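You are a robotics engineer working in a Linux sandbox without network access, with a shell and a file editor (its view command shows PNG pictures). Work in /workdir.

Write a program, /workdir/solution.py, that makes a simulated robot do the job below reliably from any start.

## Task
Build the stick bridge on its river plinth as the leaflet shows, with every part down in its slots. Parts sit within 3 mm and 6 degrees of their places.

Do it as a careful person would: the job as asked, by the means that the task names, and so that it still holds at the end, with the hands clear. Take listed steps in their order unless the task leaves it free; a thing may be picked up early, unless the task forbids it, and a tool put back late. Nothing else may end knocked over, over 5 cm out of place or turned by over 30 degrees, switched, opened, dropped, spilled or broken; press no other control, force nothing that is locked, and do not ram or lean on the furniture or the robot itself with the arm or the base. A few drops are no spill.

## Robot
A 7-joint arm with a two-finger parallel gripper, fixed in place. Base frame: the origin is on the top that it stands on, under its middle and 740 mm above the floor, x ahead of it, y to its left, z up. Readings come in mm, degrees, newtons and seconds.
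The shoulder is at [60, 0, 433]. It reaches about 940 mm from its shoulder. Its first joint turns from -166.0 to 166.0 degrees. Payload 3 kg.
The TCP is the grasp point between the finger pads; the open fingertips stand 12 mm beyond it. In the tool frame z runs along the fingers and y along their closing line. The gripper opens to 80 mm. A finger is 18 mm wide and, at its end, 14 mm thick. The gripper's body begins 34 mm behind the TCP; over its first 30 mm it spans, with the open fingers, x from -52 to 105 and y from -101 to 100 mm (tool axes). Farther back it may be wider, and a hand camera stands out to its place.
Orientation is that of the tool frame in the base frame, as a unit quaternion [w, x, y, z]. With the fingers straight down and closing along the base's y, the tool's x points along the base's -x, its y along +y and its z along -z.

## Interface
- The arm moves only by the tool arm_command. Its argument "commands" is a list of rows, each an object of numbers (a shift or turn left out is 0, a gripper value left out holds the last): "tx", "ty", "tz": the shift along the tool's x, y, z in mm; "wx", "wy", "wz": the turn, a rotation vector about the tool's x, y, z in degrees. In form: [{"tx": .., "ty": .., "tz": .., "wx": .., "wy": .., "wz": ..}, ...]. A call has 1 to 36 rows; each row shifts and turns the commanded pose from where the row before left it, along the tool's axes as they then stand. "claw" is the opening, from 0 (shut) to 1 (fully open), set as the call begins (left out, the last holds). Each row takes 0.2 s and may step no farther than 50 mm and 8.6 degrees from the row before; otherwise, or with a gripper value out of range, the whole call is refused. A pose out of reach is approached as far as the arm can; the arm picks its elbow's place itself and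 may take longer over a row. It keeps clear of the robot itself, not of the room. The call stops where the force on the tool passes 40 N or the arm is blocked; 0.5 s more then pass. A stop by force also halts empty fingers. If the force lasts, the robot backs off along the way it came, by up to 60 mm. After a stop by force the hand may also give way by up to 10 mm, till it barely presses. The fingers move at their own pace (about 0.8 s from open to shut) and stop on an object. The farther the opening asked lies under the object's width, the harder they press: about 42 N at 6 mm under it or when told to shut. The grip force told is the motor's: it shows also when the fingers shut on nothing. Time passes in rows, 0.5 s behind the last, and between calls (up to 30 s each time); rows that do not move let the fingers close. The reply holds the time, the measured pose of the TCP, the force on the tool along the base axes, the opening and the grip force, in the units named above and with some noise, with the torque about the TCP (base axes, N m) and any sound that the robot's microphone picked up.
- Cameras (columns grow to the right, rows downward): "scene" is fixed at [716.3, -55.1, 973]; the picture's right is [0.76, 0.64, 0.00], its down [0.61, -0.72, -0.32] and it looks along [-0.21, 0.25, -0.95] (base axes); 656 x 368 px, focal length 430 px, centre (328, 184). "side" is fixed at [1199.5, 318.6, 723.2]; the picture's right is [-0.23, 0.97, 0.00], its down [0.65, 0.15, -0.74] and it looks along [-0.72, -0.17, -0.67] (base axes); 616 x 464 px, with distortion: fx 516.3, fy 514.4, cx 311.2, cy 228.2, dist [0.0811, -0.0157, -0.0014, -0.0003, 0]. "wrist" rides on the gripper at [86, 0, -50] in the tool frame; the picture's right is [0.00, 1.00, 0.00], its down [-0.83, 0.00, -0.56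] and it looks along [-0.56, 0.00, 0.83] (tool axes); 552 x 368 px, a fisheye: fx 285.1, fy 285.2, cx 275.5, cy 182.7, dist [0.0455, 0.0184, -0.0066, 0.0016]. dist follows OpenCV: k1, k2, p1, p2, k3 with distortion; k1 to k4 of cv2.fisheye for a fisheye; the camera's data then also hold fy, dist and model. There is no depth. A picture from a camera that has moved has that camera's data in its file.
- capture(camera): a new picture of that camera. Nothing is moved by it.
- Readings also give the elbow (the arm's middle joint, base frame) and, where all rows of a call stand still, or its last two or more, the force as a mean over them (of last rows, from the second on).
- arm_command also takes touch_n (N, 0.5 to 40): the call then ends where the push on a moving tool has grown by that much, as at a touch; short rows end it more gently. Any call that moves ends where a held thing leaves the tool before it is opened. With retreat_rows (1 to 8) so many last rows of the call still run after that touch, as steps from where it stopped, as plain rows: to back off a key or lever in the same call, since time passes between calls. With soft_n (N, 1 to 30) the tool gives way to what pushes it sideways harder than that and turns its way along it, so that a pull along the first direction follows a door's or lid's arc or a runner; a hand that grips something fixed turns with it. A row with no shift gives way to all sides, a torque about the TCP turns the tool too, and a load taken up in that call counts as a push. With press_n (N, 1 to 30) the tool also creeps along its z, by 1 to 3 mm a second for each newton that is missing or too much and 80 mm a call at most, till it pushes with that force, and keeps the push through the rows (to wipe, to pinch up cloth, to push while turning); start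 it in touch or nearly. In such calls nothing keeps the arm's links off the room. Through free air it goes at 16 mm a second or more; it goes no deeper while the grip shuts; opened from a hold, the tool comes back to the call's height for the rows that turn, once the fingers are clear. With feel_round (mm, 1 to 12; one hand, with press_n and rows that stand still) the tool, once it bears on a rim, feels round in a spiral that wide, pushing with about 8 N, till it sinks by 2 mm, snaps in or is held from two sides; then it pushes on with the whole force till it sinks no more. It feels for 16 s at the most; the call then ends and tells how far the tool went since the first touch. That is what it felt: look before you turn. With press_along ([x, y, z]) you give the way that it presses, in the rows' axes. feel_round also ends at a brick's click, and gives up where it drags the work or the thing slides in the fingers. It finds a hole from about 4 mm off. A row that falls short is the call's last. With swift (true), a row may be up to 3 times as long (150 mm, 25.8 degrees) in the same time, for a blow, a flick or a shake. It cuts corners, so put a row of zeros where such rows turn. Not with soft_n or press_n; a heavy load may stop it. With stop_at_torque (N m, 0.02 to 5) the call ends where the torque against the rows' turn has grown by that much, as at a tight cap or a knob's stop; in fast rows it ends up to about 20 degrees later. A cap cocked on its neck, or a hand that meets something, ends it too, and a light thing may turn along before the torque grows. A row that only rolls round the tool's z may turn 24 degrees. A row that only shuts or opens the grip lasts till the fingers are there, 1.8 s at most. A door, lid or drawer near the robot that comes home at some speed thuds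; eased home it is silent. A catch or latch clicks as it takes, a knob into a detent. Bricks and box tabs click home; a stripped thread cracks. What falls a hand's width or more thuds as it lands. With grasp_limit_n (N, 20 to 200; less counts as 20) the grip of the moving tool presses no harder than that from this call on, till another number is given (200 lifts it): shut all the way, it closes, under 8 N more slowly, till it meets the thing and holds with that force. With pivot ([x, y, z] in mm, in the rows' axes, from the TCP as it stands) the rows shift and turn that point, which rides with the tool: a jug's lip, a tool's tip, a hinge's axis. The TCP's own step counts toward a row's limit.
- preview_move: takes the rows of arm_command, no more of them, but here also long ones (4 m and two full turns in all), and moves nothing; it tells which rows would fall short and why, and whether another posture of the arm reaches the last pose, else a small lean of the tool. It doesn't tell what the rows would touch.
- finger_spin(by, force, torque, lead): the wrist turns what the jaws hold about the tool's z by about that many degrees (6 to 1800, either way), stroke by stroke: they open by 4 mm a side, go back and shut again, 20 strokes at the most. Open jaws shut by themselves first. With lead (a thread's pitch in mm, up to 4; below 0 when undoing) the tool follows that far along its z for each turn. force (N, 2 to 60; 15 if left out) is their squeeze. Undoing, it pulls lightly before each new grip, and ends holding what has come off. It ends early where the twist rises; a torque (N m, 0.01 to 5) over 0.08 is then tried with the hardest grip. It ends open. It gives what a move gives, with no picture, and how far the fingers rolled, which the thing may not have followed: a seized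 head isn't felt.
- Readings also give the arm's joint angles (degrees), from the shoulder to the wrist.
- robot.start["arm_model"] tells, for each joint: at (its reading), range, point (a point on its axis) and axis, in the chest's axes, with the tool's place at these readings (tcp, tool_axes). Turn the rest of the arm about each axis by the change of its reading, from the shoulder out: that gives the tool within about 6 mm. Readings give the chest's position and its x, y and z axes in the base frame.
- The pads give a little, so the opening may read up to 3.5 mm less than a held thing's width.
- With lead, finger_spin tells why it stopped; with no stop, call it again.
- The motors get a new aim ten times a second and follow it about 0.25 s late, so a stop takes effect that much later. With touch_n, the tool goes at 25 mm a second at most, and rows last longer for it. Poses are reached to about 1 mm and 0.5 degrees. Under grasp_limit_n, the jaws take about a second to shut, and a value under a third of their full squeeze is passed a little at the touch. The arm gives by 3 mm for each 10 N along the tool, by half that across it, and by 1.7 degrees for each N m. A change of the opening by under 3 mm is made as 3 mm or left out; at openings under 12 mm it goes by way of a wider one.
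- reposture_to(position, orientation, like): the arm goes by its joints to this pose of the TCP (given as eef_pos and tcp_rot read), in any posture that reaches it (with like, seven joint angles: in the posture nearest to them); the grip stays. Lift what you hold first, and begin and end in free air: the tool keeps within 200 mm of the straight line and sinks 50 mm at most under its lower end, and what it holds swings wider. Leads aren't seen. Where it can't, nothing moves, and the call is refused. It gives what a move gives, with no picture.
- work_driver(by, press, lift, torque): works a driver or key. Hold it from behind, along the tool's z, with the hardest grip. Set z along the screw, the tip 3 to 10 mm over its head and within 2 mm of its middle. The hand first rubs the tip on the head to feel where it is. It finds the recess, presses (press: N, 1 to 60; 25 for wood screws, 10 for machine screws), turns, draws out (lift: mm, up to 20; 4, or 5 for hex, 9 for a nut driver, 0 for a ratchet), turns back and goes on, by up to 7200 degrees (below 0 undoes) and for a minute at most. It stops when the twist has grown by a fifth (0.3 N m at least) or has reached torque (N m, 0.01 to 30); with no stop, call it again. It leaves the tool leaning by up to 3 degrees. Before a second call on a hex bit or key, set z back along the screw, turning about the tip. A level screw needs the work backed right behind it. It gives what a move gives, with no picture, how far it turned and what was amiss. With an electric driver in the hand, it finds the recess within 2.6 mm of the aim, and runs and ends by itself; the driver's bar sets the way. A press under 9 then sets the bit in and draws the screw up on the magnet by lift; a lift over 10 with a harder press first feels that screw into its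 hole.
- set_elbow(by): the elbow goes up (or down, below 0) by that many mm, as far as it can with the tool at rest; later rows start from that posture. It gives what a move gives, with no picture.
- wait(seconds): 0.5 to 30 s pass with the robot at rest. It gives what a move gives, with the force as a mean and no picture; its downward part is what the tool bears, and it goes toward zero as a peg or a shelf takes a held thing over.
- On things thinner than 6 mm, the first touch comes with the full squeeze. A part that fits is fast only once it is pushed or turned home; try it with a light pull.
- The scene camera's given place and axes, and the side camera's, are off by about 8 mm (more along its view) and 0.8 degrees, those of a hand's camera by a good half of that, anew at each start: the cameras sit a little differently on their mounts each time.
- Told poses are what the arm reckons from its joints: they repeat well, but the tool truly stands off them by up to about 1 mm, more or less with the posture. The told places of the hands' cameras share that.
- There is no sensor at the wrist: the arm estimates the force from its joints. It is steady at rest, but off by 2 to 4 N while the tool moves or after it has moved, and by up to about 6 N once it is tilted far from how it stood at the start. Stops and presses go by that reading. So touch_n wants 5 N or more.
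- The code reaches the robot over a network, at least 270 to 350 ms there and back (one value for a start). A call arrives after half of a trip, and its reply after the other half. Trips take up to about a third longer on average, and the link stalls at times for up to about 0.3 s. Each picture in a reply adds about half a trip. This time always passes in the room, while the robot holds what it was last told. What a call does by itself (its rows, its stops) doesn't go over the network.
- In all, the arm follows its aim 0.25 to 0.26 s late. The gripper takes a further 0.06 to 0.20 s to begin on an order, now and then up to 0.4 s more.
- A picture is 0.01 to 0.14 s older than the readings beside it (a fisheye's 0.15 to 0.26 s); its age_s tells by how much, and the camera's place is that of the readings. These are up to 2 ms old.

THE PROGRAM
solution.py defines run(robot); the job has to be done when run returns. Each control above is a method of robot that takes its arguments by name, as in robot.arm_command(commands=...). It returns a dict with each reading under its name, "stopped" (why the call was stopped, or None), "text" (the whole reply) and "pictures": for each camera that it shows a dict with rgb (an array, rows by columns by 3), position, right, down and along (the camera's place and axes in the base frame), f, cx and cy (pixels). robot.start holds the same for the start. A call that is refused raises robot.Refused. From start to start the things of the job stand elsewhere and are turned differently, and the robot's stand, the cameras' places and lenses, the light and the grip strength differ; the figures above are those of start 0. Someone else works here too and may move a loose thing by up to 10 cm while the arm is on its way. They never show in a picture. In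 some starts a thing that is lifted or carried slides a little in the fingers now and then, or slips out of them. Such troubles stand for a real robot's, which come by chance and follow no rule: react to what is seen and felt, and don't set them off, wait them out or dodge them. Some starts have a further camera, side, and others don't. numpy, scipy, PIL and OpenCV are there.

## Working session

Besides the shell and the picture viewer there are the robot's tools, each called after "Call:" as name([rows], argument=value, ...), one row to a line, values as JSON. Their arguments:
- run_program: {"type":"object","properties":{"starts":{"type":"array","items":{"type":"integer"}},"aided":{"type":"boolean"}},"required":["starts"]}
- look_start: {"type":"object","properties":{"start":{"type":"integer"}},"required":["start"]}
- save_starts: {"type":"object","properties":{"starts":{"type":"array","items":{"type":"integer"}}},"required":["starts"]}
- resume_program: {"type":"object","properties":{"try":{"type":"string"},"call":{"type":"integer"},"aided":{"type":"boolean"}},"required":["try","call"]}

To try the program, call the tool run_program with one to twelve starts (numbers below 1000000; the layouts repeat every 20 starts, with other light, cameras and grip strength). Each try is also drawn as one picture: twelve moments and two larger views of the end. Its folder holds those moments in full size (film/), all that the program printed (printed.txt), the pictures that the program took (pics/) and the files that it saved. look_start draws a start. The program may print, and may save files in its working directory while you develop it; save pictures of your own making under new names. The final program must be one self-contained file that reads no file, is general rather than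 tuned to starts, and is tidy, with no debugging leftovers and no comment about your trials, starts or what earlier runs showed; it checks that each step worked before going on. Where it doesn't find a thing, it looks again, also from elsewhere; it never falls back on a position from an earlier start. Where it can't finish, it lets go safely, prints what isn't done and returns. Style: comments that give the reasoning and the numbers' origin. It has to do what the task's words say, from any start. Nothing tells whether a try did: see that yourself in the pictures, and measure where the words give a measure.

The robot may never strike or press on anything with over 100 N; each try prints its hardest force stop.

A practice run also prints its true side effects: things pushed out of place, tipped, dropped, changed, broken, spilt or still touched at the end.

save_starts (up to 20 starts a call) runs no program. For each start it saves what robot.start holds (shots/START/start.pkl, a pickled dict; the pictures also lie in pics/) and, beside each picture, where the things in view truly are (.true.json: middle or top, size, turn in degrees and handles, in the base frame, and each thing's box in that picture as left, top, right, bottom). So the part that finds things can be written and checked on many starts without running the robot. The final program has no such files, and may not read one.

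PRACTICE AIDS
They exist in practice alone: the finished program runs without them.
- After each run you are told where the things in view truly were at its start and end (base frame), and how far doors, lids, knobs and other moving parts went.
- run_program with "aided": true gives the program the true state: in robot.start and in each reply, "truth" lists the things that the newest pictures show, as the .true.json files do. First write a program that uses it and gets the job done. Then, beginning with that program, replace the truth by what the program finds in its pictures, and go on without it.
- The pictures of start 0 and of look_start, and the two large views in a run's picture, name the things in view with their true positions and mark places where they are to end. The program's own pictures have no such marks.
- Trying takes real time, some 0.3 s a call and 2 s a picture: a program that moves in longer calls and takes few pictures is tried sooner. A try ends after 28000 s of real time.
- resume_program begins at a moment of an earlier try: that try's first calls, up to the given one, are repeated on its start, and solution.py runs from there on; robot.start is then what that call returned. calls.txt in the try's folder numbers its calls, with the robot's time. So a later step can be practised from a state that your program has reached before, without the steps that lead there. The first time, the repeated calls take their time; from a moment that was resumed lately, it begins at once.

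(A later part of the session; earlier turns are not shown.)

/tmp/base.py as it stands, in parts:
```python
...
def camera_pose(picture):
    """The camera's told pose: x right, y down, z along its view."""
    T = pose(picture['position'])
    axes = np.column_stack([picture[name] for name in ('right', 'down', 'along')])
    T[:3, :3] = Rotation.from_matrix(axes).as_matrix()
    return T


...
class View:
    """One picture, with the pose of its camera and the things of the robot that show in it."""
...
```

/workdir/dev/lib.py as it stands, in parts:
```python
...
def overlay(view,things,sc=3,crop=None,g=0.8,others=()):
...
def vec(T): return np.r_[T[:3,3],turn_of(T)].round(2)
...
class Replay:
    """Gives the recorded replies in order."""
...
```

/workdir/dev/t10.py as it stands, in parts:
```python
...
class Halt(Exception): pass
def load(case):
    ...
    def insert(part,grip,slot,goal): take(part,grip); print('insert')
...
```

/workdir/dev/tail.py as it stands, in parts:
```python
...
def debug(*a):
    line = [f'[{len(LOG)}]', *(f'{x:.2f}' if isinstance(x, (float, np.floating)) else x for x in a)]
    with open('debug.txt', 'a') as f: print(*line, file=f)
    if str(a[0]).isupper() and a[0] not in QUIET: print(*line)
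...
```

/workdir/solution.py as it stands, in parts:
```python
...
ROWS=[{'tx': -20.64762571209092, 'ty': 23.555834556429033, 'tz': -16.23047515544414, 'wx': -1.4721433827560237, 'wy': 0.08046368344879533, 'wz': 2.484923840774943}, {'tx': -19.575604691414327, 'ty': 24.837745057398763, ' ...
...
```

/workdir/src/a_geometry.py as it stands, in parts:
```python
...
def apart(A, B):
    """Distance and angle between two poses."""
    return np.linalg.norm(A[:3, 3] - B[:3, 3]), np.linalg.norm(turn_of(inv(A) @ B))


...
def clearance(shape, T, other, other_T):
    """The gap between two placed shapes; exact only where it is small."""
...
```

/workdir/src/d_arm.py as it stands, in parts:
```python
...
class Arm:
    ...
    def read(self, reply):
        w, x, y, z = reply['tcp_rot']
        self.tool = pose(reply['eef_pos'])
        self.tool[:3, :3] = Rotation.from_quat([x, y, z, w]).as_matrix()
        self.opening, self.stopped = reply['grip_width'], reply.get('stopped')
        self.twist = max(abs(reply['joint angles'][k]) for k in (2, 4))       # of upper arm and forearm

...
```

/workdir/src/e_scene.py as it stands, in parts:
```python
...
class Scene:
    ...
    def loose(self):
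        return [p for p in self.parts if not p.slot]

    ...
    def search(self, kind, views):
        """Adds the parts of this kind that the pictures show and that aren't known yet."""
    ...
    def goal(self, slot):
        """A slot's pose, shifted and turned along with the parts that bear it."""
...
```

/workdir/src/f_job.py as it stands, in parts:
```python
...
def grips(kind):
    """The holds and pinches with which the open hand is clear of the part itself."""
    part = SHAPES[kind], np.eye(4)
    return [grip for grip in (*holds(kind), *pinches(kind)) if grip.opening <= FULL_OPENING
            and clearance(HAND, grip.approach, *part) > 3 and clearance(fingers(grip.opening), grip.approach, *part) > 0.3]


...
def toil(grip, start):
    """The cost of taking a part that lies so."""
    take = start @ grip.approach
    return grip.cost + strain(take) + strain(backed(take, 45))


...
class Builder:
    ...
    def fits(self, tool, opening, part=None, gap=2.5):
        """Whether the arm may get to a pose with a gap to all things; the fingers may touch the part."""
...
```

Call:
resume_program(try="030_start247", call=240)

```text
start 247: the program ran to its end; ended at 461 s after 21 calls; force stops 0; side effects: tb tie0 is still touched; picture: runs/032_start247/film.png
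truly, at the start (base frame, mm): bridge pier middle [466.0, 453.0, 39.0], turned -45.0 degrees; bridge pier middle [381.0, 368.0, 39.0], turned -45.0 degrees; bridge pier middle [296.0, 283.0, 39.0], turned -45.0 degrees; road deck middle [236.0, 205.0, 31.0], turned -45.0 degrees; road deck middle [338.0, 103.0, 31.0], turned -45.0 degrees; side truss middle [597.0, 457.0, 57.0], turned -45.0 degrees; side truss middle [643.0, 503.0, 57.0], turned -45.0 degrees; cross tie middle [189.0, 148.0, 26.0], turned -135.0 degrees; cross tie middle [281.0, 56.0, 26.0], turned -135.0 degrees; cross tie middle [199.0, 66.0, 26.0], turned -135.0 degrees; stick bridge leaflet middle [734.0, 180.0, 133.0], turned -139.0 degrees
truly, at the end (base frame, mm): bridge pier middle [559.0, 360.0, 45.0], turned 45.0 degrees; bridge pier middle [478.0, 281.0, 50.0], turned 44.0 degrees; bridge pier middle [393.0, 196.0, 43.0], turned 45.0 degrees; road deck middle [434.0, 237.0, 62.0], turned -135.0 degrees; road deck middle [522.0, 324.0, 63.0], turned -136.0 degrees; side truss middle [504.0, 260.0, 92.0], turned -136.0 degrees; side truss middle [460.0, 309.0, 94.0], turned -135.0 degrees; cross tie middle [512.0, 316.0, 145.0], turned -134.0 degrees; cross tie middle [483.0, 285.0, 124.0], turned -139.0 degrees; cross tie middle [199.0, 66.0, 26.0], turned -135.0 degrees; river plinth middle [474.0, 277.0, 25.0], turned -135.0 degrees; red craft board middle [441.0, 308.0, 18.0], turned -135.0 degrees; stick bridge leaflet middle [734.0, 180.0, 133.0], turned -139.0 degrees
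446.8 [227.0, 157.5, 146.8] [ 26.   4.  10. 169.  44.  33.  10.]
448.2 [258.5, 173.4, 150.6] [ 25.   6.   8. 164.  42.  36.  14.]
449.7 [289.7, 189.2, 153.8] [ 29.   9.   3. 159.  41.  38.  17.]
451.2 [321.0, 204.6, 158.1] [ 28.  11.   2. 154.  40.  40.  20.]
452.6 [355.5, 222.8, 160.0] [ 28.  14.   2. 148.  40.  42.  24.]
454.2 [390.0, 240.7, 161.1] [ 28.  18.   1. 142.  40.  43.  27.]
455.7 [424.0, 258.6, 162.8] [ 28.  21.   1. 136.  39.  45.  31.]
457.2 [458.1, 275.9, 163.8] [ 27.  24.   1. 129.  39.  46.  35.]
458.6 [489.6, 293.0, 163.4] [ 27.  28.   0. 123.  39.  48.  38.]
460.0 [520.7, 308.1, 164.2] [ 27.  32.   0. 116.  39.  50.  42.]
```

```bash
cd /workdir; python3 - <<'E'
import cv2,glob,numpy as np
fs=sorted(glob.glob('/workdir/runs/032_start247/pics/*wrist.png')); print(fs[0],len(fs))
ps=[cv2.imread(f) for f in fs]
ps=[ps[i] for i in (0,6,7,8,9,10)]
cv2.imwrite('/workdir/pics/a.png',np.vstack([np.hstack(ps[:3]),np.hstack(ps[3:])]))
E
```

```text
/workdir/runs/032_start247/pics/277_wrist.png 11
```

View /workdir/pics/a.png

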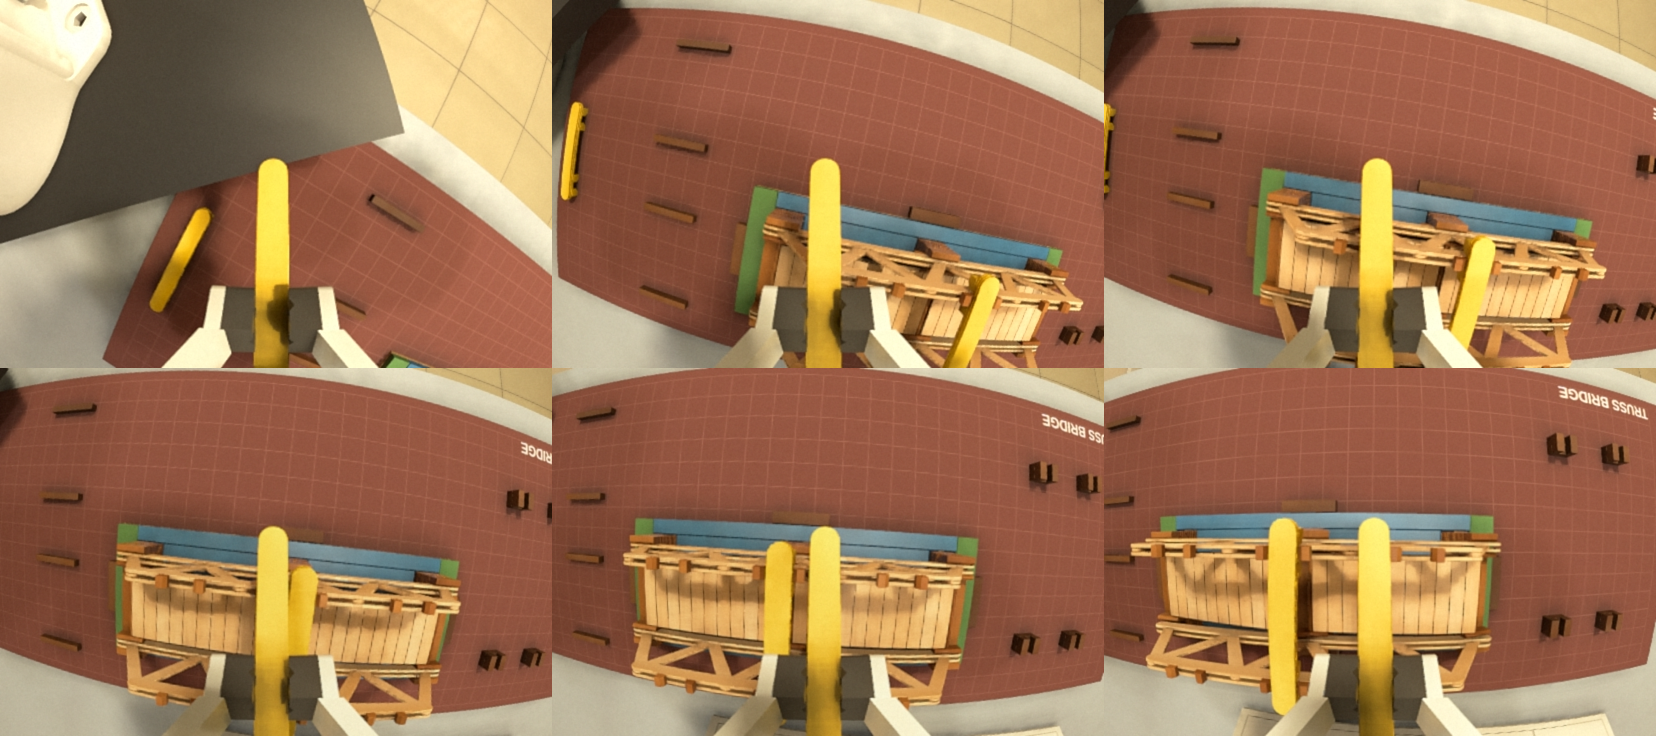

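```bash
cd /workdir; python3 - <<'E'
s=open('/workdir/solution.py').read().split('def run')[0]
open('/workdir/solution.py','w').write(s+'''
def run(robot):
    robot.arm_command(commands=ROWS[:9])
    for k in range(7):
        r=robot.arm_command(commands=[{a:b/6*(k>0) for a,b in ROWS[9].items()}])
        c=robot.capture(camera='wrist')
        print(r['eef_pos'],r['ft_force'],[(t['name'][:1]+t['name'][-2:],*np.round(t['middle']).astype(int).tolist()) for t in c['truth'] if t['name'][-3:] in ('ier','uss','tie') and t['middle'][0]>300])
''')
E
```

```text
(no output)
```

Call:
resume_program(try="030_start247", call=240, aided=true)

```text
start 247: the program crashed; ended at 450 s after 3 calls; force stops 0; side effects: tb tie0 is still touched; picture: runs/033_start247/film.png
truly, at the start (base frame, mm): bridge pier middle [466.0, 453.0, 39.0], turned -45.0 degrees; bridge pier middle [381.0, 368.0, 39.0], turned -45.0 degrees; bridge pier middle [296.0, 283.0, 39.0], turned -45.0 degrees; road deck middle [236.0, 205.0, 31.0], turned -45.0 degrees; road deck middle [338.0, 103.0, 31.0], turned -45.0 degrees; side truss middle [597.0, 457.0, 57.0], turned -45.0 degrees; side truss middle [643.0, 503.0, 57.0], turned -45.0 degrees; cross tie middle [189.0, 148.0, 26.0], turned -135.0 degrees; cross tie middle [281.0, 56.0, 26.0], turned -135.0 degrees; cross tie middle [199.0, 66.0, 26.0], turned -135.0 degrees; stick bridge leaflet middle [734.0, 180.0, 133.0], turned -139.0 degrees
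truly, at the end (base frame, mm): bridge pier middle [554.0, 356.0, 43.0], turned 45.0 degrees; bridge pier middle [473.0, 276.0, 43.0], turned 45.0 degrees; bridge pier middle [393.0, 195.0, 43.0], turned 45.0 degrees; road deck middle [433.0, 235.0, 57.0], turned -135.0 degrees; road deck middle [514.0, 316.0, 57.0], turned -135.0 degrees; side truss middle [497.0, 252.0, 83.0], turned -135.0 degrees; side truss middle [450.0, 299.0, 83.0], turned -135.0 degrees; cross tie middle [482.0, 298.0, 143.0], turned -132.0 degrees; cross tie middle [474.0, 276.0, 114.0], turned -135.0 degrees; cross tie middle [199.0, 66.0, 26.0], turned -135.0 degrees; river plinth middle [473.0, 276.0, 25.0], turned -135.0 degrees; red craft board middle [441.0, 308.0, 18.0], turned -135.0 degrees; stick bridge leaflet middle [734.0, 180.0, 133.0], turned -139.0 degrees
Traceback (most recent call last):
  File "solution.py", line 11, in run
    print(r['eef_pos'],r['ft_force'],[(t['name'][:1]+t['name'][-2:],*np.round(t['middle']).astype(int).tolist()) for t in c['truth'] if t['name'][-3:] in ('ier','uss','tie') and t['middle'][0]>300])
                                                                                                                                                                                  ~^^^^^^^^^^
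KeyError: 'middle'
```

```bash
cd /workdir; f=$(ls shots/*/pics/*wrist*.true.json | head -1); python3 -c "
import json,sys; d=json.load(open('$f')); print(str(d)[:300])"; python3 - <<'E'
s=open('/workdir/solution.py').read().split('def run')[0]
open('/workdir/solution.py','w').write(s+'''
def run(robot):
    robot.arm_command(commands=ROWS[:9])
    for k in range(7):
        r=robot.arm_command(commands=[{a:b/6*(k>0) for a,b in ROWS[9].items()}])
        c=robot.capture(camera='wrist')
        print(r['eef_pos'],r['ft_force'],[(t['name'][-2:],*np.round(v).astype(int).tolist()) for t in c['truth'] if t['name'][-3:] in ('ier','uss','tie') for n,v in t.items() if n.startswith('middle') and v[0]>300])
''')
E
```

```text
{'time_s': 0.0, 'things': [{'name': 'bridge pier', 'centre': [489.0, 77.0, 39.0], 'size': [22.0, 84.0, 40.0], 'yaw': 135.0, 'tilt': 0, 'foot_top_z': [19.0, 59.0], 'box': [421, 84, 474, 152]}, {'name': 'bridge pier', 'centre': [573.0, 162.0, 39.0], 'size': [22.0, 84.0, 40.0], 'yaw': 135.0, 'tilt': 0,
```

```bash
cd /workdir; sed -i "s/n.startswith('middle')/n=='centre'/" solution.py
```

```text
(no output)
```

Call:
resume_program(try="030_start247", call=240, aided=true)

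```text
start 247: the program ran to its end; ended at 458 s after 15 calls; force stops 0; side effects: tb tie0 is still touched; tb deck0 does not stay where it was left; picture: runs/034_start247/film.png
truly, at the start (base frame, mm): bridge pier middle [466.0, 453.0, 39.0], turned -45.0 degrees; bridge pier middle [381.0, 368.0, 39.0], turned -45.0 degrees; bridge pier middle [296.0, 283.0, 39.0], turned -45.0 degrees; road deck middle [236.0, 205.0, 31.0], turned -45.0 degrees; road deck middle [338.0, 103.0, 31.0], turned -45.0 degrees; side truss middle [597.0, 457.0, 57.0], turned -45.0 degrees; side truss middle [643.0, 503.0, 57.0], turned -45.0 degrees; cross tie middle [189.0, 148.0, 26.0], turned -135.0 degrees; cross tie middle [281.0, 56.0, 26.0], turned -135.0 degrees; cross tie middle [199.0, 66.0, 26.0], turned -135.0 degrees; stick bridge leaflet middle [734.0, 180.0, 133.0], turned -139.0 degrees
truly, at the end (base frame, mm): bridge pier middle [558.0, 359.0, 45.0], turned 45.0 degrees; bridge pier middle [477.0, 281.0, 51.0], turned 43.0 degrees; bridge pier middle [393.0, 196.0, 43.0], turned 45.0 degrees; road deck middle [434.0, 237.0, 62.0], turned -135.0 degrees; road deck middle [520.0, 322.0, 63.0], turned -136.0 degrees; side truss middle [502.0, 258.0, 91.0], turned -136.0 degrees; side truss middle [459.0, 308.0, 95.0], turned -136.0 degrees; cross tie middle [512.0, 315.0, 146.0], turned -133.0 degrees; cross tie middle [483.0, 283.0, 124.0], turned -140.0 degrees; cross tie middle [199.0, 66.0, 26.0], turned -135.0 degrees; river plinth middle [474.0, 277.0, 25.0], turned -135.0 degrees; red craft board middle [441.0, 308.0, 18.0], turned -135.0 degrees; stick bridge leaflet middle [734.0, 180.0, 133.0], turned -139.0 degrees
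[489.5, 292.0, 163.6] [-1.0, 0.2, -0.9] [('er', 554, 356, 43), ('er', 473, 276, 43), ('er', 393, 195, 43), ('ss', 497, 252, 83), ('ss', 450, 299, 83), ('ie', 482, 298, 143), ('ie', 474, 276, 114)]
[494.1, 295.2, 163.2] [-1.9, 0.3, -0.5] [('er', 554, 356, 43), ('er', 473, 276, 43), ('er', 393, 195, 43), ('ss', 497, 252, 83), ('ss', 450, 299, 83), ('ie', 487, 301, 143), ('ie', 474, 276, 114)]
[499.7, 297.3, 163.3] [-0.8, -0.7, 0.4] [('er', 554, 356, 43), ('er', 473, 276, 43), ('er', 393, 195, 43), ('ss', 497, 252, 83), ('ss', 450, 299, 83), ('ie', 493, 304, 143), ('ie', 474, 276, 114)]
[505.4, 300.6, 163.3] [-0.6, -0.1, -1.4] [('er', 554, 356, 43), ('er', 473, 276, 43), ('er', 393, 195, 43), ('ss', 497, 252, 83), ('ss', 450, 299, 83), ('ie', 498, 307, 143), ('ie', 474, 276, 114)]
[510.1, 302.8, 163.4] [-2.4, -2.6, 2.0] [('er', 555, 357, 43), ('er', 475, 277, 44), ('er', 393, 196, 43), ('ss', 499, 254, 85), ('ss', 453, 302, 86), ('ie', 503, 309, 143), ('ie', 477, 278, 117)]
[515.8, 304.8, 163.8] [-4.6, -2.8, 3.3] [('er', 556, 358, 44), ('er', 476, 278, 47), ('er', 393, 196, 43), ('ss', 501, 255, 87), ('ss', 456, 303, 90), ('ie', 508, 311, 144), ('ie', 480, 279, 120)]
[520.8, 307.4, 164.5] [-4.7, -3.4, 2.8] [('er', 558, 359, 45), ('er', 477, 281, 51), ('er', 393, 196, 43), ('ss', 502, 258, 91), ('ss', 459, 307, 94), ('ie', 512, 314, 146), ('ie', 483, 283, 124)]
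```

```bash
cd /workdir; python3 - <<'E'
import glob,re,collections
rows=collections.defaultdict(list)
for f in sorted(glob.glob('runs/0[12][0-9]_*/debug.txt')+glob.glob('runs/030_*/debug.txt')):
    if int(f[5:8])<14: continue
    take=None
    for l in open(f):
        if 'TAKE' in l: take=re.findall(r'\[([^\]]*)\]',l)[1:]; first=True
        m=re.search(r'(SLIDE|in hand) (\w+) \[([^\]]*)\] ([\d.]+)',l)
        if m and take:
            v=[float(x) for x in m[3].split()]
            if abs(v[4])>5 or max(abs(v[0]),abs(v[2]))>4:
                g=[round(float(x)) for x in ' '.join(take).split()]
                rows[m[2]].append((f[5:-10].replace('_start','/'),'first' if first else 'later',round(v[0]),round(v[2]),round(v[4]),g[0],g[3:6],g[6:]))
            first=False
for k,v in rows.items():
    print(k,len(v))
    for r in sorted(v,key=lambda r:-abs(r[4]))[:14 if k=='tie' else 7]: print('  ',*r)
E
```

```text
deck 2
   023/62 first 0 4 0 0 [0, 180, 0] []
   029/229 first 0 5 0 0 [0, 180, 0] [0, 0, 0]
truss 1
   026/203 first 1 3 5 28 [-180, 0, 0] [0, 0, 0]
tie 7
   026/208 first 0 2 -11 10 [0, -150, 0] [15, 0, -26]
   026/203 first -2 4 -10 10 [0, -150, 0] [15, 0, -26]
   029/227 first -2 4 -10 10 [0, -150, 0] [15, 0, -26]
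   026/210 first -2 4 -9 10 [0, -150, 0] [15, 0, -26]
   030/247 first 4 4 -9 10 [0, -150, 0] [15, 0, -26]
   026/208 later 3 -1 -6 10 [0, -150, 0] [15, 0, -26]
   029/227 later 4 -3 -6 10 [0, -150, 0] [15, 0, -26]
```

```bash
cd /workdir/dev; python3 snap.py 030_start247 232 >/dev/null; python3 snap.py 029_start235 238 > /dev/null; cat > /tmp/q.py <<'E'
import sys; sys.path.insert(0,'/workdir/dev')
from t10 import *
for case in ('s_030_start247','s_029_start235'):
    B,c=load(case); sc=B.scene
    slot=next(s for s in sc.slots if not s.part); goal=sc.goal(slot)
    for part in sc.loose():
        print(part)
        for final in (True,False):
            last=Stage([g for g in grips('tie') if g.final==final], [(goal @ same,) * 2 for same in EQUALS], 2.5)
            gs=[g for g in last.grips if toil(g,part.T)<np.inf and B.fits(part.T@g.approach,g.opening,part)]
            for g in sorted(gs,key=lambda g:toil(g,part.T))[:6 if final else 3]:
                t=part.T@g.approach
                print('  ',final,round(toil(g,part.T)),vec(g.on_part)[[0,3,4,5]].round(),round(apart(g.on_part,g.approach)[1]),'stand gap',round(clearance(part.shape,t@inv(g.on_part),STAND,np.eye(4)),1),'hand',round(clearance(HAND,t,STAND,np.eye(4)),1),[B.fits(goal@s@g.on_part,24,part) for s in EQUALS])
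E
python3 /tmp/q.py
```

```text
tie at (188, 148, 19)
   True 78 [  33.   -0. -150.   -0.] 15 stand gap -1.3 hand 9.1 [False, False]
   True 88 [  33.   -0. -140.   -0.] 15 stand gap -1.3 hand 16.5 [False, False]
   True 96 [  10.   -0. -150.   -0.] 30 stand gap -2.7 hand 3.6 [True, True]
   True 106 [  10.   -0. -140.   -0.] 30 stand gap -2.7 hand 11.0 [True, True]
   True 108 [  33.   -0. -150.   -0.] 30 stand gap -8.6 hand 10.1 [False, False]
   True 118 [  33.   -0. -140.   -0.] 30 stand gap -8.6 hand 18.7 [False, False]
   False 139 [   0. -177.    0.   31.] 45 stand gap -1.7 hand 9.1 [True, True]
   False 140 [  33. -177.    0.   31.] 30 stand gap -8.6 hand 20.0 [False, False]
   False 148 [  10. -177.    0.   31.] 45 stand gap -4.6 hand 16.2 [True, True]
tie at (199, 66, 19)
   True 58 [  33.   -0. -140.   -0.] 0 stand gap 18.8 hand 5.8 [False, False]
   True 70 [   0.   -0. -140.   -0.] 15 stand gap 14.5 hand 3.2 [True, True]
   True 76 [  10.   -0. -140.   -0.] 15 stand gap 12.9 hand 10.3 [True, True]
   True 83 [  33.   -0. -150.   -0.] 15 stand gap 9.2 hand 13.0 [False, False]
   True 88 [  33.   -0. -140.   -0.] 15 stand gap 9.2 hand 20.0 [False, False]
   True 100 [   0.   -0. -140.   -0.] 30 stand gap 10.4 hand 14.3 [True, True]
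tie at (187, 208, 19)
   True 38 [-33. 177.  -0.  31.] 0 stand gap 20.0 hand 4.6 [False, False]
   True 48 [-33. 174.  -0.  47.] 0 stand gap 20.0 hand 12.1 [False, False]
   True 58 [-33. 169.  -0.  62.] 0 stand gap 20.0 hand 17.3 [False, False]
   True 64 [-33.   0. 170.   0.] 15 stand gap 18.9 hand 6.8 [False, False]
   True 76 [-10. 169.  -0.  62.] 15 stand gap 20.0 hand 7.5 [True, True]
   True 78 [-33. 174.  -0.  47.] 15 stand gap 18.9 hand 6.1 [False, False]
   False 74 [-33.   0. 160.   0.] 15 stand gap 18.9 hand 11.1 [False, False]
   False 92 [-10.   0. 160.   0.] 30 stand gap 12.5 hand 3.5 [True, True]
   False 104 [-33.   0. 160.   0.] 30 stand gap 1.0 hand 4.3 [False, False]
```

```bash
cd /workdir/dev; sed -i "s/gs=\[g for g in last.grips if /gs=[g for g in last.grips if clearance(part.shape,part.T@g.approach@inv(g.on_part),STAND,np.eye(4))>0.5 and /; s/('s_030_start247','s_029_start235')/('s_030_start247',)/; s/in sc.loose():/in sc.loose()[:1]:/; s/6 if final else 3/8/" /tmp/q.py; python3 /tmp/q.py; python3 - <<'E'
from t10 import *
B,c=load('s_030_start247'); R=Replay('030_start247')
ims=[]
for i in (236,):
    p=R.log[i-1][2]['pictures']['wrist']; A=Arm(R); A.read(R.log[i-2][2]); tool=A.tool.copy(); tool[:3,:3]=(camera_pose(p)@inv(A.told_mount))[:3,:3]
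    v=View(p,tool@c['mount']); ims.append(overlay(v,[(STAND,np.eye(4)),*[(q.shape,q.T) for q in B.scene.loose()]],2,g=0.5))
cv2.imwrite('/workdir/pics/a.png',ims[0])
E
```

```text
tie at (188, 148, 19)
```

View /workdir/pics/a.png

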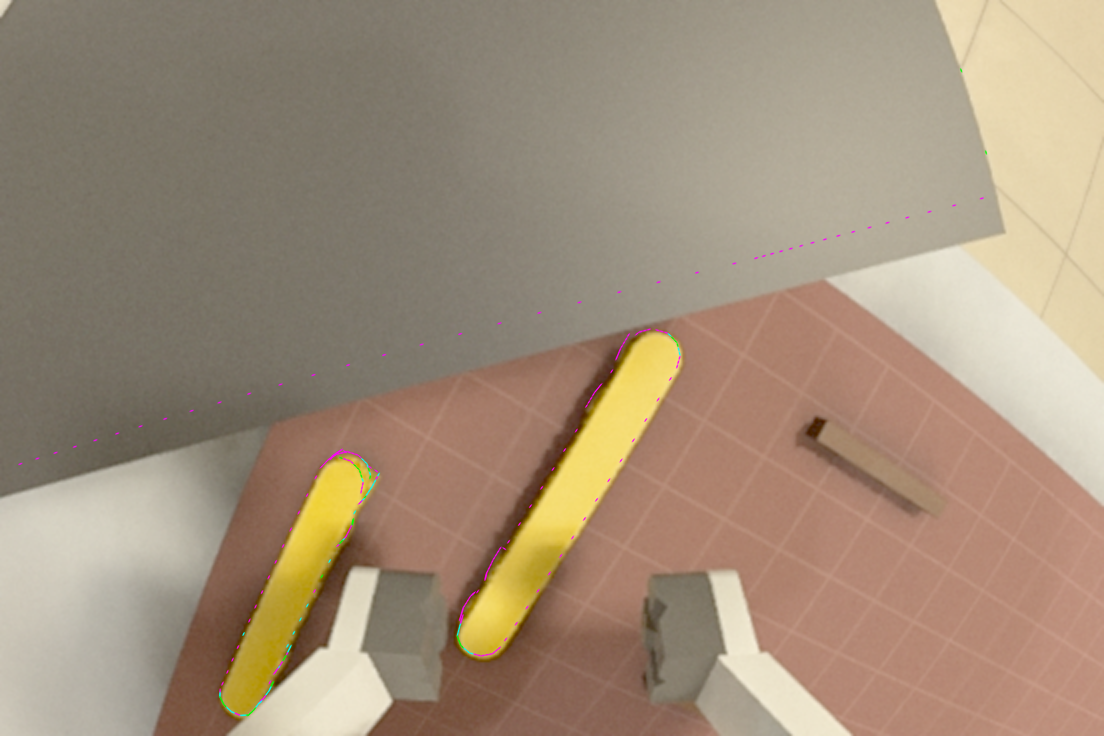

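```bash
cd /workdir && ./mk.sh && wc -l src/*.py && cat mk.sh dev/tail.py && cat src/a_geometry.py
```

```text
1671 solution.py
  271 src/a_geometry.py
  243 src/b_vision.py
  176 src/c_search.py
  139 src/d_arm.py
  290 src/e_scene.py
  516 src/f_job.py
 1635 total
#!/bin/bash
cd /workdir; cat src/*.py dev/tail.py $1 > solution.py; python3 -c "import ast;ast.parse(open('solution.py').read())" && wc -l solution.py


# ---- development aids
import pickle, time, traceback
np.set_printoptions(suppress=True, linewidth=200, precision=2)
LOG, KEPT, QUIET = [], [], ('TAKE', 'SLIDE', 'HUNT')
def vec(T): return np.r_[T[:3, 3], turn_of(T)].round(2)
def debug(*a):
    line = [f'[{len(LOG)}]', *(f'{x:.2f}' if isinstance(x, (float, np.floating)) else x for x in a)]
    with open('debug.txt', 'a') as f: print(*line, file=f)
    if str(a[0]).isupper() and a[0] not in QUIET: print(*line)
def keep(view, things, *_):
    at = next(i + 1 for i, (n, k, r) in enumerate(LOG) if n == 'capture' and any(p is view.picture for p in r['pictures'].values()))
    names = {id(s): k for k, s in SHAPES.items()}
    KEPT.append((at, view.camera.copy(), [(names[id(s)], T.copy()) for s, T in things]))
class Recorder:
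    def __init__(self, robot):
        self.robot, self.start, self.Refused = robot, robot.start, robot.Refused
    def __getattr__(self, name):
        def call(**kw):
            r = getattr(self.robot, name)(**kw)
            LOG.append((name, kw, r))
            if name not in ('capture', 'preview_move') and (r.get('stopped') or 'sound' in r.get('text', '')):
                debug('     !', name, str(r.get('stopped'))[:60], r.get('sound', ''), r.get('ft_force'))
            return r
        return call
plain_run = run
def run(robot):
    t0 = time.process_time()
    try:
        plain_run(Recorder(robot))
    except Exception:
        print(traceback.format_exc())
    ts = [r['t'] for n, k, r in LOG if 't' in r]
    print('calls', len(LOG), 'pictures', sum(n == 'capture' for n, k, r in LOG), 'previews', sum(n == 'preview_move' for n, k, r in LOG), 't', ts[-1:], 'cpu', round(time.process_time() - t0))
    pickle.dump((robot.start, LOG, KEPT), open('log.pkl', 'wb'))
"""Builds the stick bridge in the leaflet's order: piers, decks, trusses, ties.

The kit's fits have about 0.5 mm of play and 1 mm bevels, while the hand camera's told place is
several mm off. So the program first measures the camera's mount against the plinth, and then
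measures every part by fitting the edges of its model to pictures: where it lies, how it sits in
the fingers, where its slots are, and where it has ended up.

Lengths are in mm and angles in degrees. A pose is a 4 x 4 matrix, in the base frame unless said.
"""
import collections
import contextlib
import functools
import itertools

import cv2
import numpy as np
from scipy.ndimage import map_coordinates, maximum_filter1d
from scipy.optimize import least_squares
from scipy.spatial import ConvexHull
from scipy.spatial.transform import Rotation


# ------------------------------------------------------------------------------------------ poses

def pose(shift=(0, 0, 0), turn=(0, 0, 0)):
    """The pose with this shift and this rotation vector."""
    T = np.eye(4)
    T[:3, :3] = cv2.Rodrigues(np.radians(np.asarray(turn, float)))[0]
    T[:3, 3] = shift
    return T


def inv(T):
    return np.linalg.inv(T)


def moved(T, points):
    return points @ T[:3, :3].T + T[:3, 3]


def turn_of(T):
    return Rotation.from_matrix(T[:3, :3]).as_rotvec(degrees=True)


def heading(v):
    return np.degrees(np.arctan2(v[1], v[0]))


def wrap(angle):
    return (angle + 180) % 360 - 180


def unit(v):
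    return v / (np.linalg.norm(v, axis=-1, keepdims=True) + 1e-12)


def raised(T, dz):
    return pose((0, 0, dz)) @ T


def apart(A, B):
    """Distance and angle between two poses."""
    return np.linalg.norm(A[:3, 3] - B[:3, 3]), np.linalg.norm(turn_of(inv(A) @ B))


def between(A, B, share):
    """The pose that lies this share of the way from A to B."""
    T = A @ pose(turn=share * turn_of(inv(A) @ B))
    T[:3, 3] = A[:3, 3] + share * (B[:3, 3] - A[:3, 3])
    return T


def tool_pose(place, yaw, lean=0):
    """Fingers down, the camera looking toward the heading yaw; a lean over 0 lifts the camera."""
    return pose(place, (0, 0, yaw)) @ pose(turn=(0, 180 + lean, 0))


def yaw_of(tool):
    return heading(tool[:3, 1]) - 90


HALF_TURN = pose(turn=(0, 0, 180))
EQUALS = np.eye(4), HALF_TURN       # the turns that leave a part looking the same
RANDOM = np.random.default_rng(0)


# ----------------------------------------------------------------------------------------- shapes

def prism(outline, axis, low, high):
    """The corners of a convex outline that is drawn out along an axis."""
    outline = np.array(outline, float)
    return np.vstack([np.insert(outline, axis, end, axis=1) for end in (low, high)])


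def box(x, y, z):
    return np.array(list(itertools.product(x, y, z)), float)


def rounded(half_length, radius, middle=0):
    """The outline of a stick with round ends."""
    arc = np.radians(np.linspace(-90, 90, 7))
    return [(side * (half_length - radius + radius * np.cos(a)), middle + radius * np.sin(a))
            for side in (1, -1) for a in arc]


def both_sides(axis, *solids):
    mirror = np.where(np.arange(3) == axis, -1, 1)
    return [*solids, *(solid * mirror for solid in solids)]


class Shape:
    """A union of convex solids, with points along its edges for fitting and for clearance tests.

    marks are further edges that show in a picture: pairs of end points on a face that looks up.
    """

    def __init__(self, solids, marks=(), spacing=2.5):
        hulls = [ConvexHull(solid) for solid in solids]
        faces = [np.unique(hull.equations.round(6), axis=0) for hull in hulls]
        most = max(map(len, faces))
        self.planes = np.array([np.resize(f, (most, 4)) for f in faces], np.float32)
        self.corners = np.vstack(solids)
        self.low, self.high = self.corners.min(0), self.corners.max(0)
        self.middle = (self.low + self.high) / 2
        self.radius = np.linalg.norm(self.high - self.middle)

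        def along(a, b, count):
            return a + (b - a) * (np.arange(count)[:, None] + 0.5) / count

        def edge(a, b, *normals):
            """Short edges get closer points: they alone tell where a long part lies lengthwise."""
            length = np.linalg.norm(b - a)
            count = int(min(length, 1.6 * np.sqrt(length)) + 0.9)
            return [np.r_[point, unit(b - a), *normals] for point in along(a, b, count)]

        rows, skins = [], []
        for hull in hulls:
            skins.append([hull.points])
            for i, corner in itertools.product(range(len(hull.simplices)), range(3)):
                j = hull.neighbors[i, corner]
                one, other = hull.equations[i, :3], hull.equations[j, :3]
                if i < j and one @ other < 0.9999:
                    a, b = hull.points[np.delete(hull.simplices[i], corner)]
                    rows += edge(a, b, one, other)
                    skins[-1].append(along(a, b, int(np.linalg.norm(b - a) / spacing)))
        self.outlines = [np.vstack(skin) for skin in skins]
        self.skin, rows = np.vstack(self.outlines), np.array(rows)
        # An edge that another solid covers or continues is no edge of the whole.
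        at, one, other = rows[:, :3], rows[:, 6:9], rows[:, 9:]
        free = np.all([self.distance(at + 0.2 * unit(way)) > 0
                       for way in (one + other, one - other, other - one)], axis=0)
        rows = rows[free]
        sharp = np.sum(rows[:, 6:9] * rows[:, 9:], axis=1) < 0.5
        up = (0, 0, 1)
        drawn = [row for a, b in marks for row in edge(np.array(a), np.array(b), up, up)]
        self.sharp = np.r_[sharp, np.ones(len(drawn), bool)]
        rows = np.vstack([rows, *drawn])
        self.points, self.tangents, self.normals = rows[:, :3], rows[:, 3:6], rows[:, 6:]
        scatter = RANDOM.uniform(self.low - 8, self.high + 8, (20000, 3))
        outside = self.distance(scatter)
        self.inner, self.around = scatter[outside < -0.8][:150], scatter[np.abs(outside - 6) < 2][:150]

    def distance(self, points):
        """How far points lie outside (a lower bound; below 0 inside)."""
        sides = self.planes[..., :3] @ points.T.astype(np.float32) + self.planes[..., 3:]
        return sides.max(1).min(0)

    def hides(self, eye, points):
        """Whether the shape lies between the eye and each point."""
        start = (self.planes[..., :3] @ eye + self.planes[..., 3])[..., None].astype(np.float32)
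        rate = self.planes[..., :3] @ (points - eye).T.astype(np.float32)
        cut = -start / np.where(np.abs(rate) < 1e-6, 1e-6, rate)
        enter = np.where(rate <= -1e-6, cut, 0).max(1)
        leave = np.where(rate > -1e-6, cut, 1).min(1)
        return (enter < leave).any(0)


def clearance(shape, T, other, other_T):
    """The gap between two placed shapes; exact only where it is small."""
    gap = 50.0
    if np.linalg.norm(moved(T, shape.middle) - moved(other_T, other.middle)) \
            > shape.radius + other.radius + gap:
        return gap
    into = inv(other_T) @ T
    for solid, points in ((other, moved(into, shape.skin)), (shape, moved(inv(into), other.skin))):
        near = np.all((points > solid.low - 20) & (points < solid.high + 20), axis=1)
        gap = min(gap, solid.distance(points[near]).min() if near.any() else 20.0)
    return gap


def overlap(shape, T, other, other_T):
    """Whether two placed shapes take up the same room, by more than a fit's error."""
    return np.mean(other.distance(moved(inv(other_T) @ T, shape.inner)) < 0) > 0.1


# ---------------------------------------------------------------------------------------- the kit
# The sizes are those of the kit's parts, measured in close pictures to about 0.3 mm. Each part has
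# x along it, y across it and z up, and looks the same after a half turn about z.

MODEL_ERROR = 0.3
BOARD_Z = 19        # top of the craft board over the table
BAY = 57            # the trusses' bay: ties are one bay apart and piers two
TRUSS_Y = 33        # middle of the piers' slots
POCKET_Z = 4        # floor of the plinth's pockets over its foot
PIER_SEAT = 30      # decks and trusses rest this high on a pier
TRUSS_TOP = 61.5    # top chord's top over the bottom chord's underside
TIE_TEETH = 7       # a tie's teeth reach this far under its stick


def plinth_shape():
    bank = prism([(125.5, 4), (125.5, 10), (126.5, 11), (145, 11), (145, 4)], 1, -55, 55)
    water = prism([(11.5, 4), (11.5, 10), (12.5, 11), (101.5, 11), (102.5, 10), (102.5, 4)],
                  1, -43.5, 43.5)
    rail = prism([(42.5, 4), (42.5, 10), (43.5, 11), (55, 11), (55, 4)], 0, -126.5, 126.5)
    marks = [((x * 125.7, y * 44, 11.01), (x * 125.7, y * 54, 11.01))      # green meets blue
             for x in (1, -1) for y in (1, -1)]
    for middle, side in itertools.product((-2 * BAY, 0, 2 * BAY), (1, -1)):  # the pockets' floors
        marks += [((middle - 10, side * 42.45, 4.01), (middle + 10, side * 42.45, 4.01)),
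                  ((middle + side * 11.45, -41, 4.01), (middle + side * 11.45, 41, 4.01))]
    return Shape([box((-145, 145), (-55, 55), (0, 4)), *both_sides(0, bank, water),
                  *both_sides(1, rail)], marks, spacing=3)


def pier_shape():
    outer = prism([(36.5, 30), (36.5, 39), (37.5, 40), (42, 40), (42, 30)], 1, -11, 11)
    inner = prism([(26, 30), (26, 39), (27, 40), (28.5, 40), (29.5, 39), (29.5, 30)], 1, -11, 11)
    rib = prism([(-1.5, 30), (-1.5, 35), (-0.7, 36), (0.7, 36), (1.5, 35), (1.5, 30)], 0, -26, 26)
    return Shape([box((-42, 42), (-11, 11), (0, 30)), rib, *both_sides(0, outer, inner)], spacing=2)


def deck_shape():
    runner = box((-54.8, 54.8), (16, 25), (0, 6))
    joints = [((x, -6, 8.01), (x, 6, 8.01)) for x in range(-45, 46, 10)]     # between its planks
    return Shape([box((-54.8, 54.8), (-25, 25), (6, 8)), *both_sides(1, runner)], joints)


def truss_shape():
    """Its origin is on the underside of the bottom chord; two lugs hang 6 mm below that."""
    top = TRUSS_TOP
    chords = [prism(rounded(127, 4.5, 4.5), 1, 1, 3), prism(rounded(90, 4.5, top - 4.5), 1, 1, 3)]
    braces = [prism([(foot - 4.6, 4.5), (foot + 4.6, 4.5), (head + 4.6, top - 4.5),
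                     (head - 4.6, top - 4.5)], 1, -1, 1)
              for foot, head in BAY * np.array([(0, 0.5), (1, 0.5), (1, 1.5), (2, 1.5)])]
    lug = (6.7, top), (6.7, 65), (8.7, 67), (12, 67), (12, top)
    lugs = [prism([(x + side * u, z) for u, z in lug], 1, -3, 3)
            for x, side in ((0, 1), (BAY, -1), (BAY, 1))]
    hanging = prism([(12, 0), (12, -3), (15, -6), (18, -6), (18, 0)], 1, -3, 3)
    feet = [((x + side * u, -3, top + 0.01), (x + side * u, 3, top + 0.01))
            for x in (-BAY, 0, BAY) for side in (1, -1) for u in (6.7, 12)]
    return Shape([*both_sides(1, *chords), *both_sides(0, *braces, *lugs, hanging)], feet)


def tie_shape():
    inner = prism([(22, 7), (22, 0), (26.5, 0), (29.5, 3), (29.5, 7)], 1, -6, 6)
    outer = prism([(44, 7), (44, 0), (39.5, 0), (36.5, 3), (36.5, 7)], 1, -6, 6)
    return Shape([prism(rounded(48, 6), 2, 7, 13), *both_sides(0, inner, outer)], spacing=1.5)


SHAPES = {'plinth': plinth_shape(), 'pier': pier_shape(), 'deck': deck_shape(),
          'truss': truss_shape(), 'tie': tie_shape()}
# The board, with the four cleats that hold the plinth, in the plinth's frame.
BOARD = Shape([box((-370, 370), (-195, 105), (-BOARD_Z, 0)), *both_sides(0, box((146, 154), (-22, 22), (0, 6))),
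               *both_sides(1, box((-22, 22), (56, 64), (0, 6)))], spacing=10)
# Decks and trusses come on racks that are fixed to the board; each is in the frame of its part.
RACKS = {'deck': Shape(both_sides(0, box((39, 45), (-25, 25), (-8, 0)))),
         'truss': Shape(both_sides(0, box((72, 88), (-11, 11), (-8, 9))))}


def over_board(points, margin):
    """Whether points, in the plinth's frame, lie over the board grown by a margin."""
    return np.all(((points > BOARD.low - margin) & (points < BOARD.high + margin))[..., :2], -1)
```

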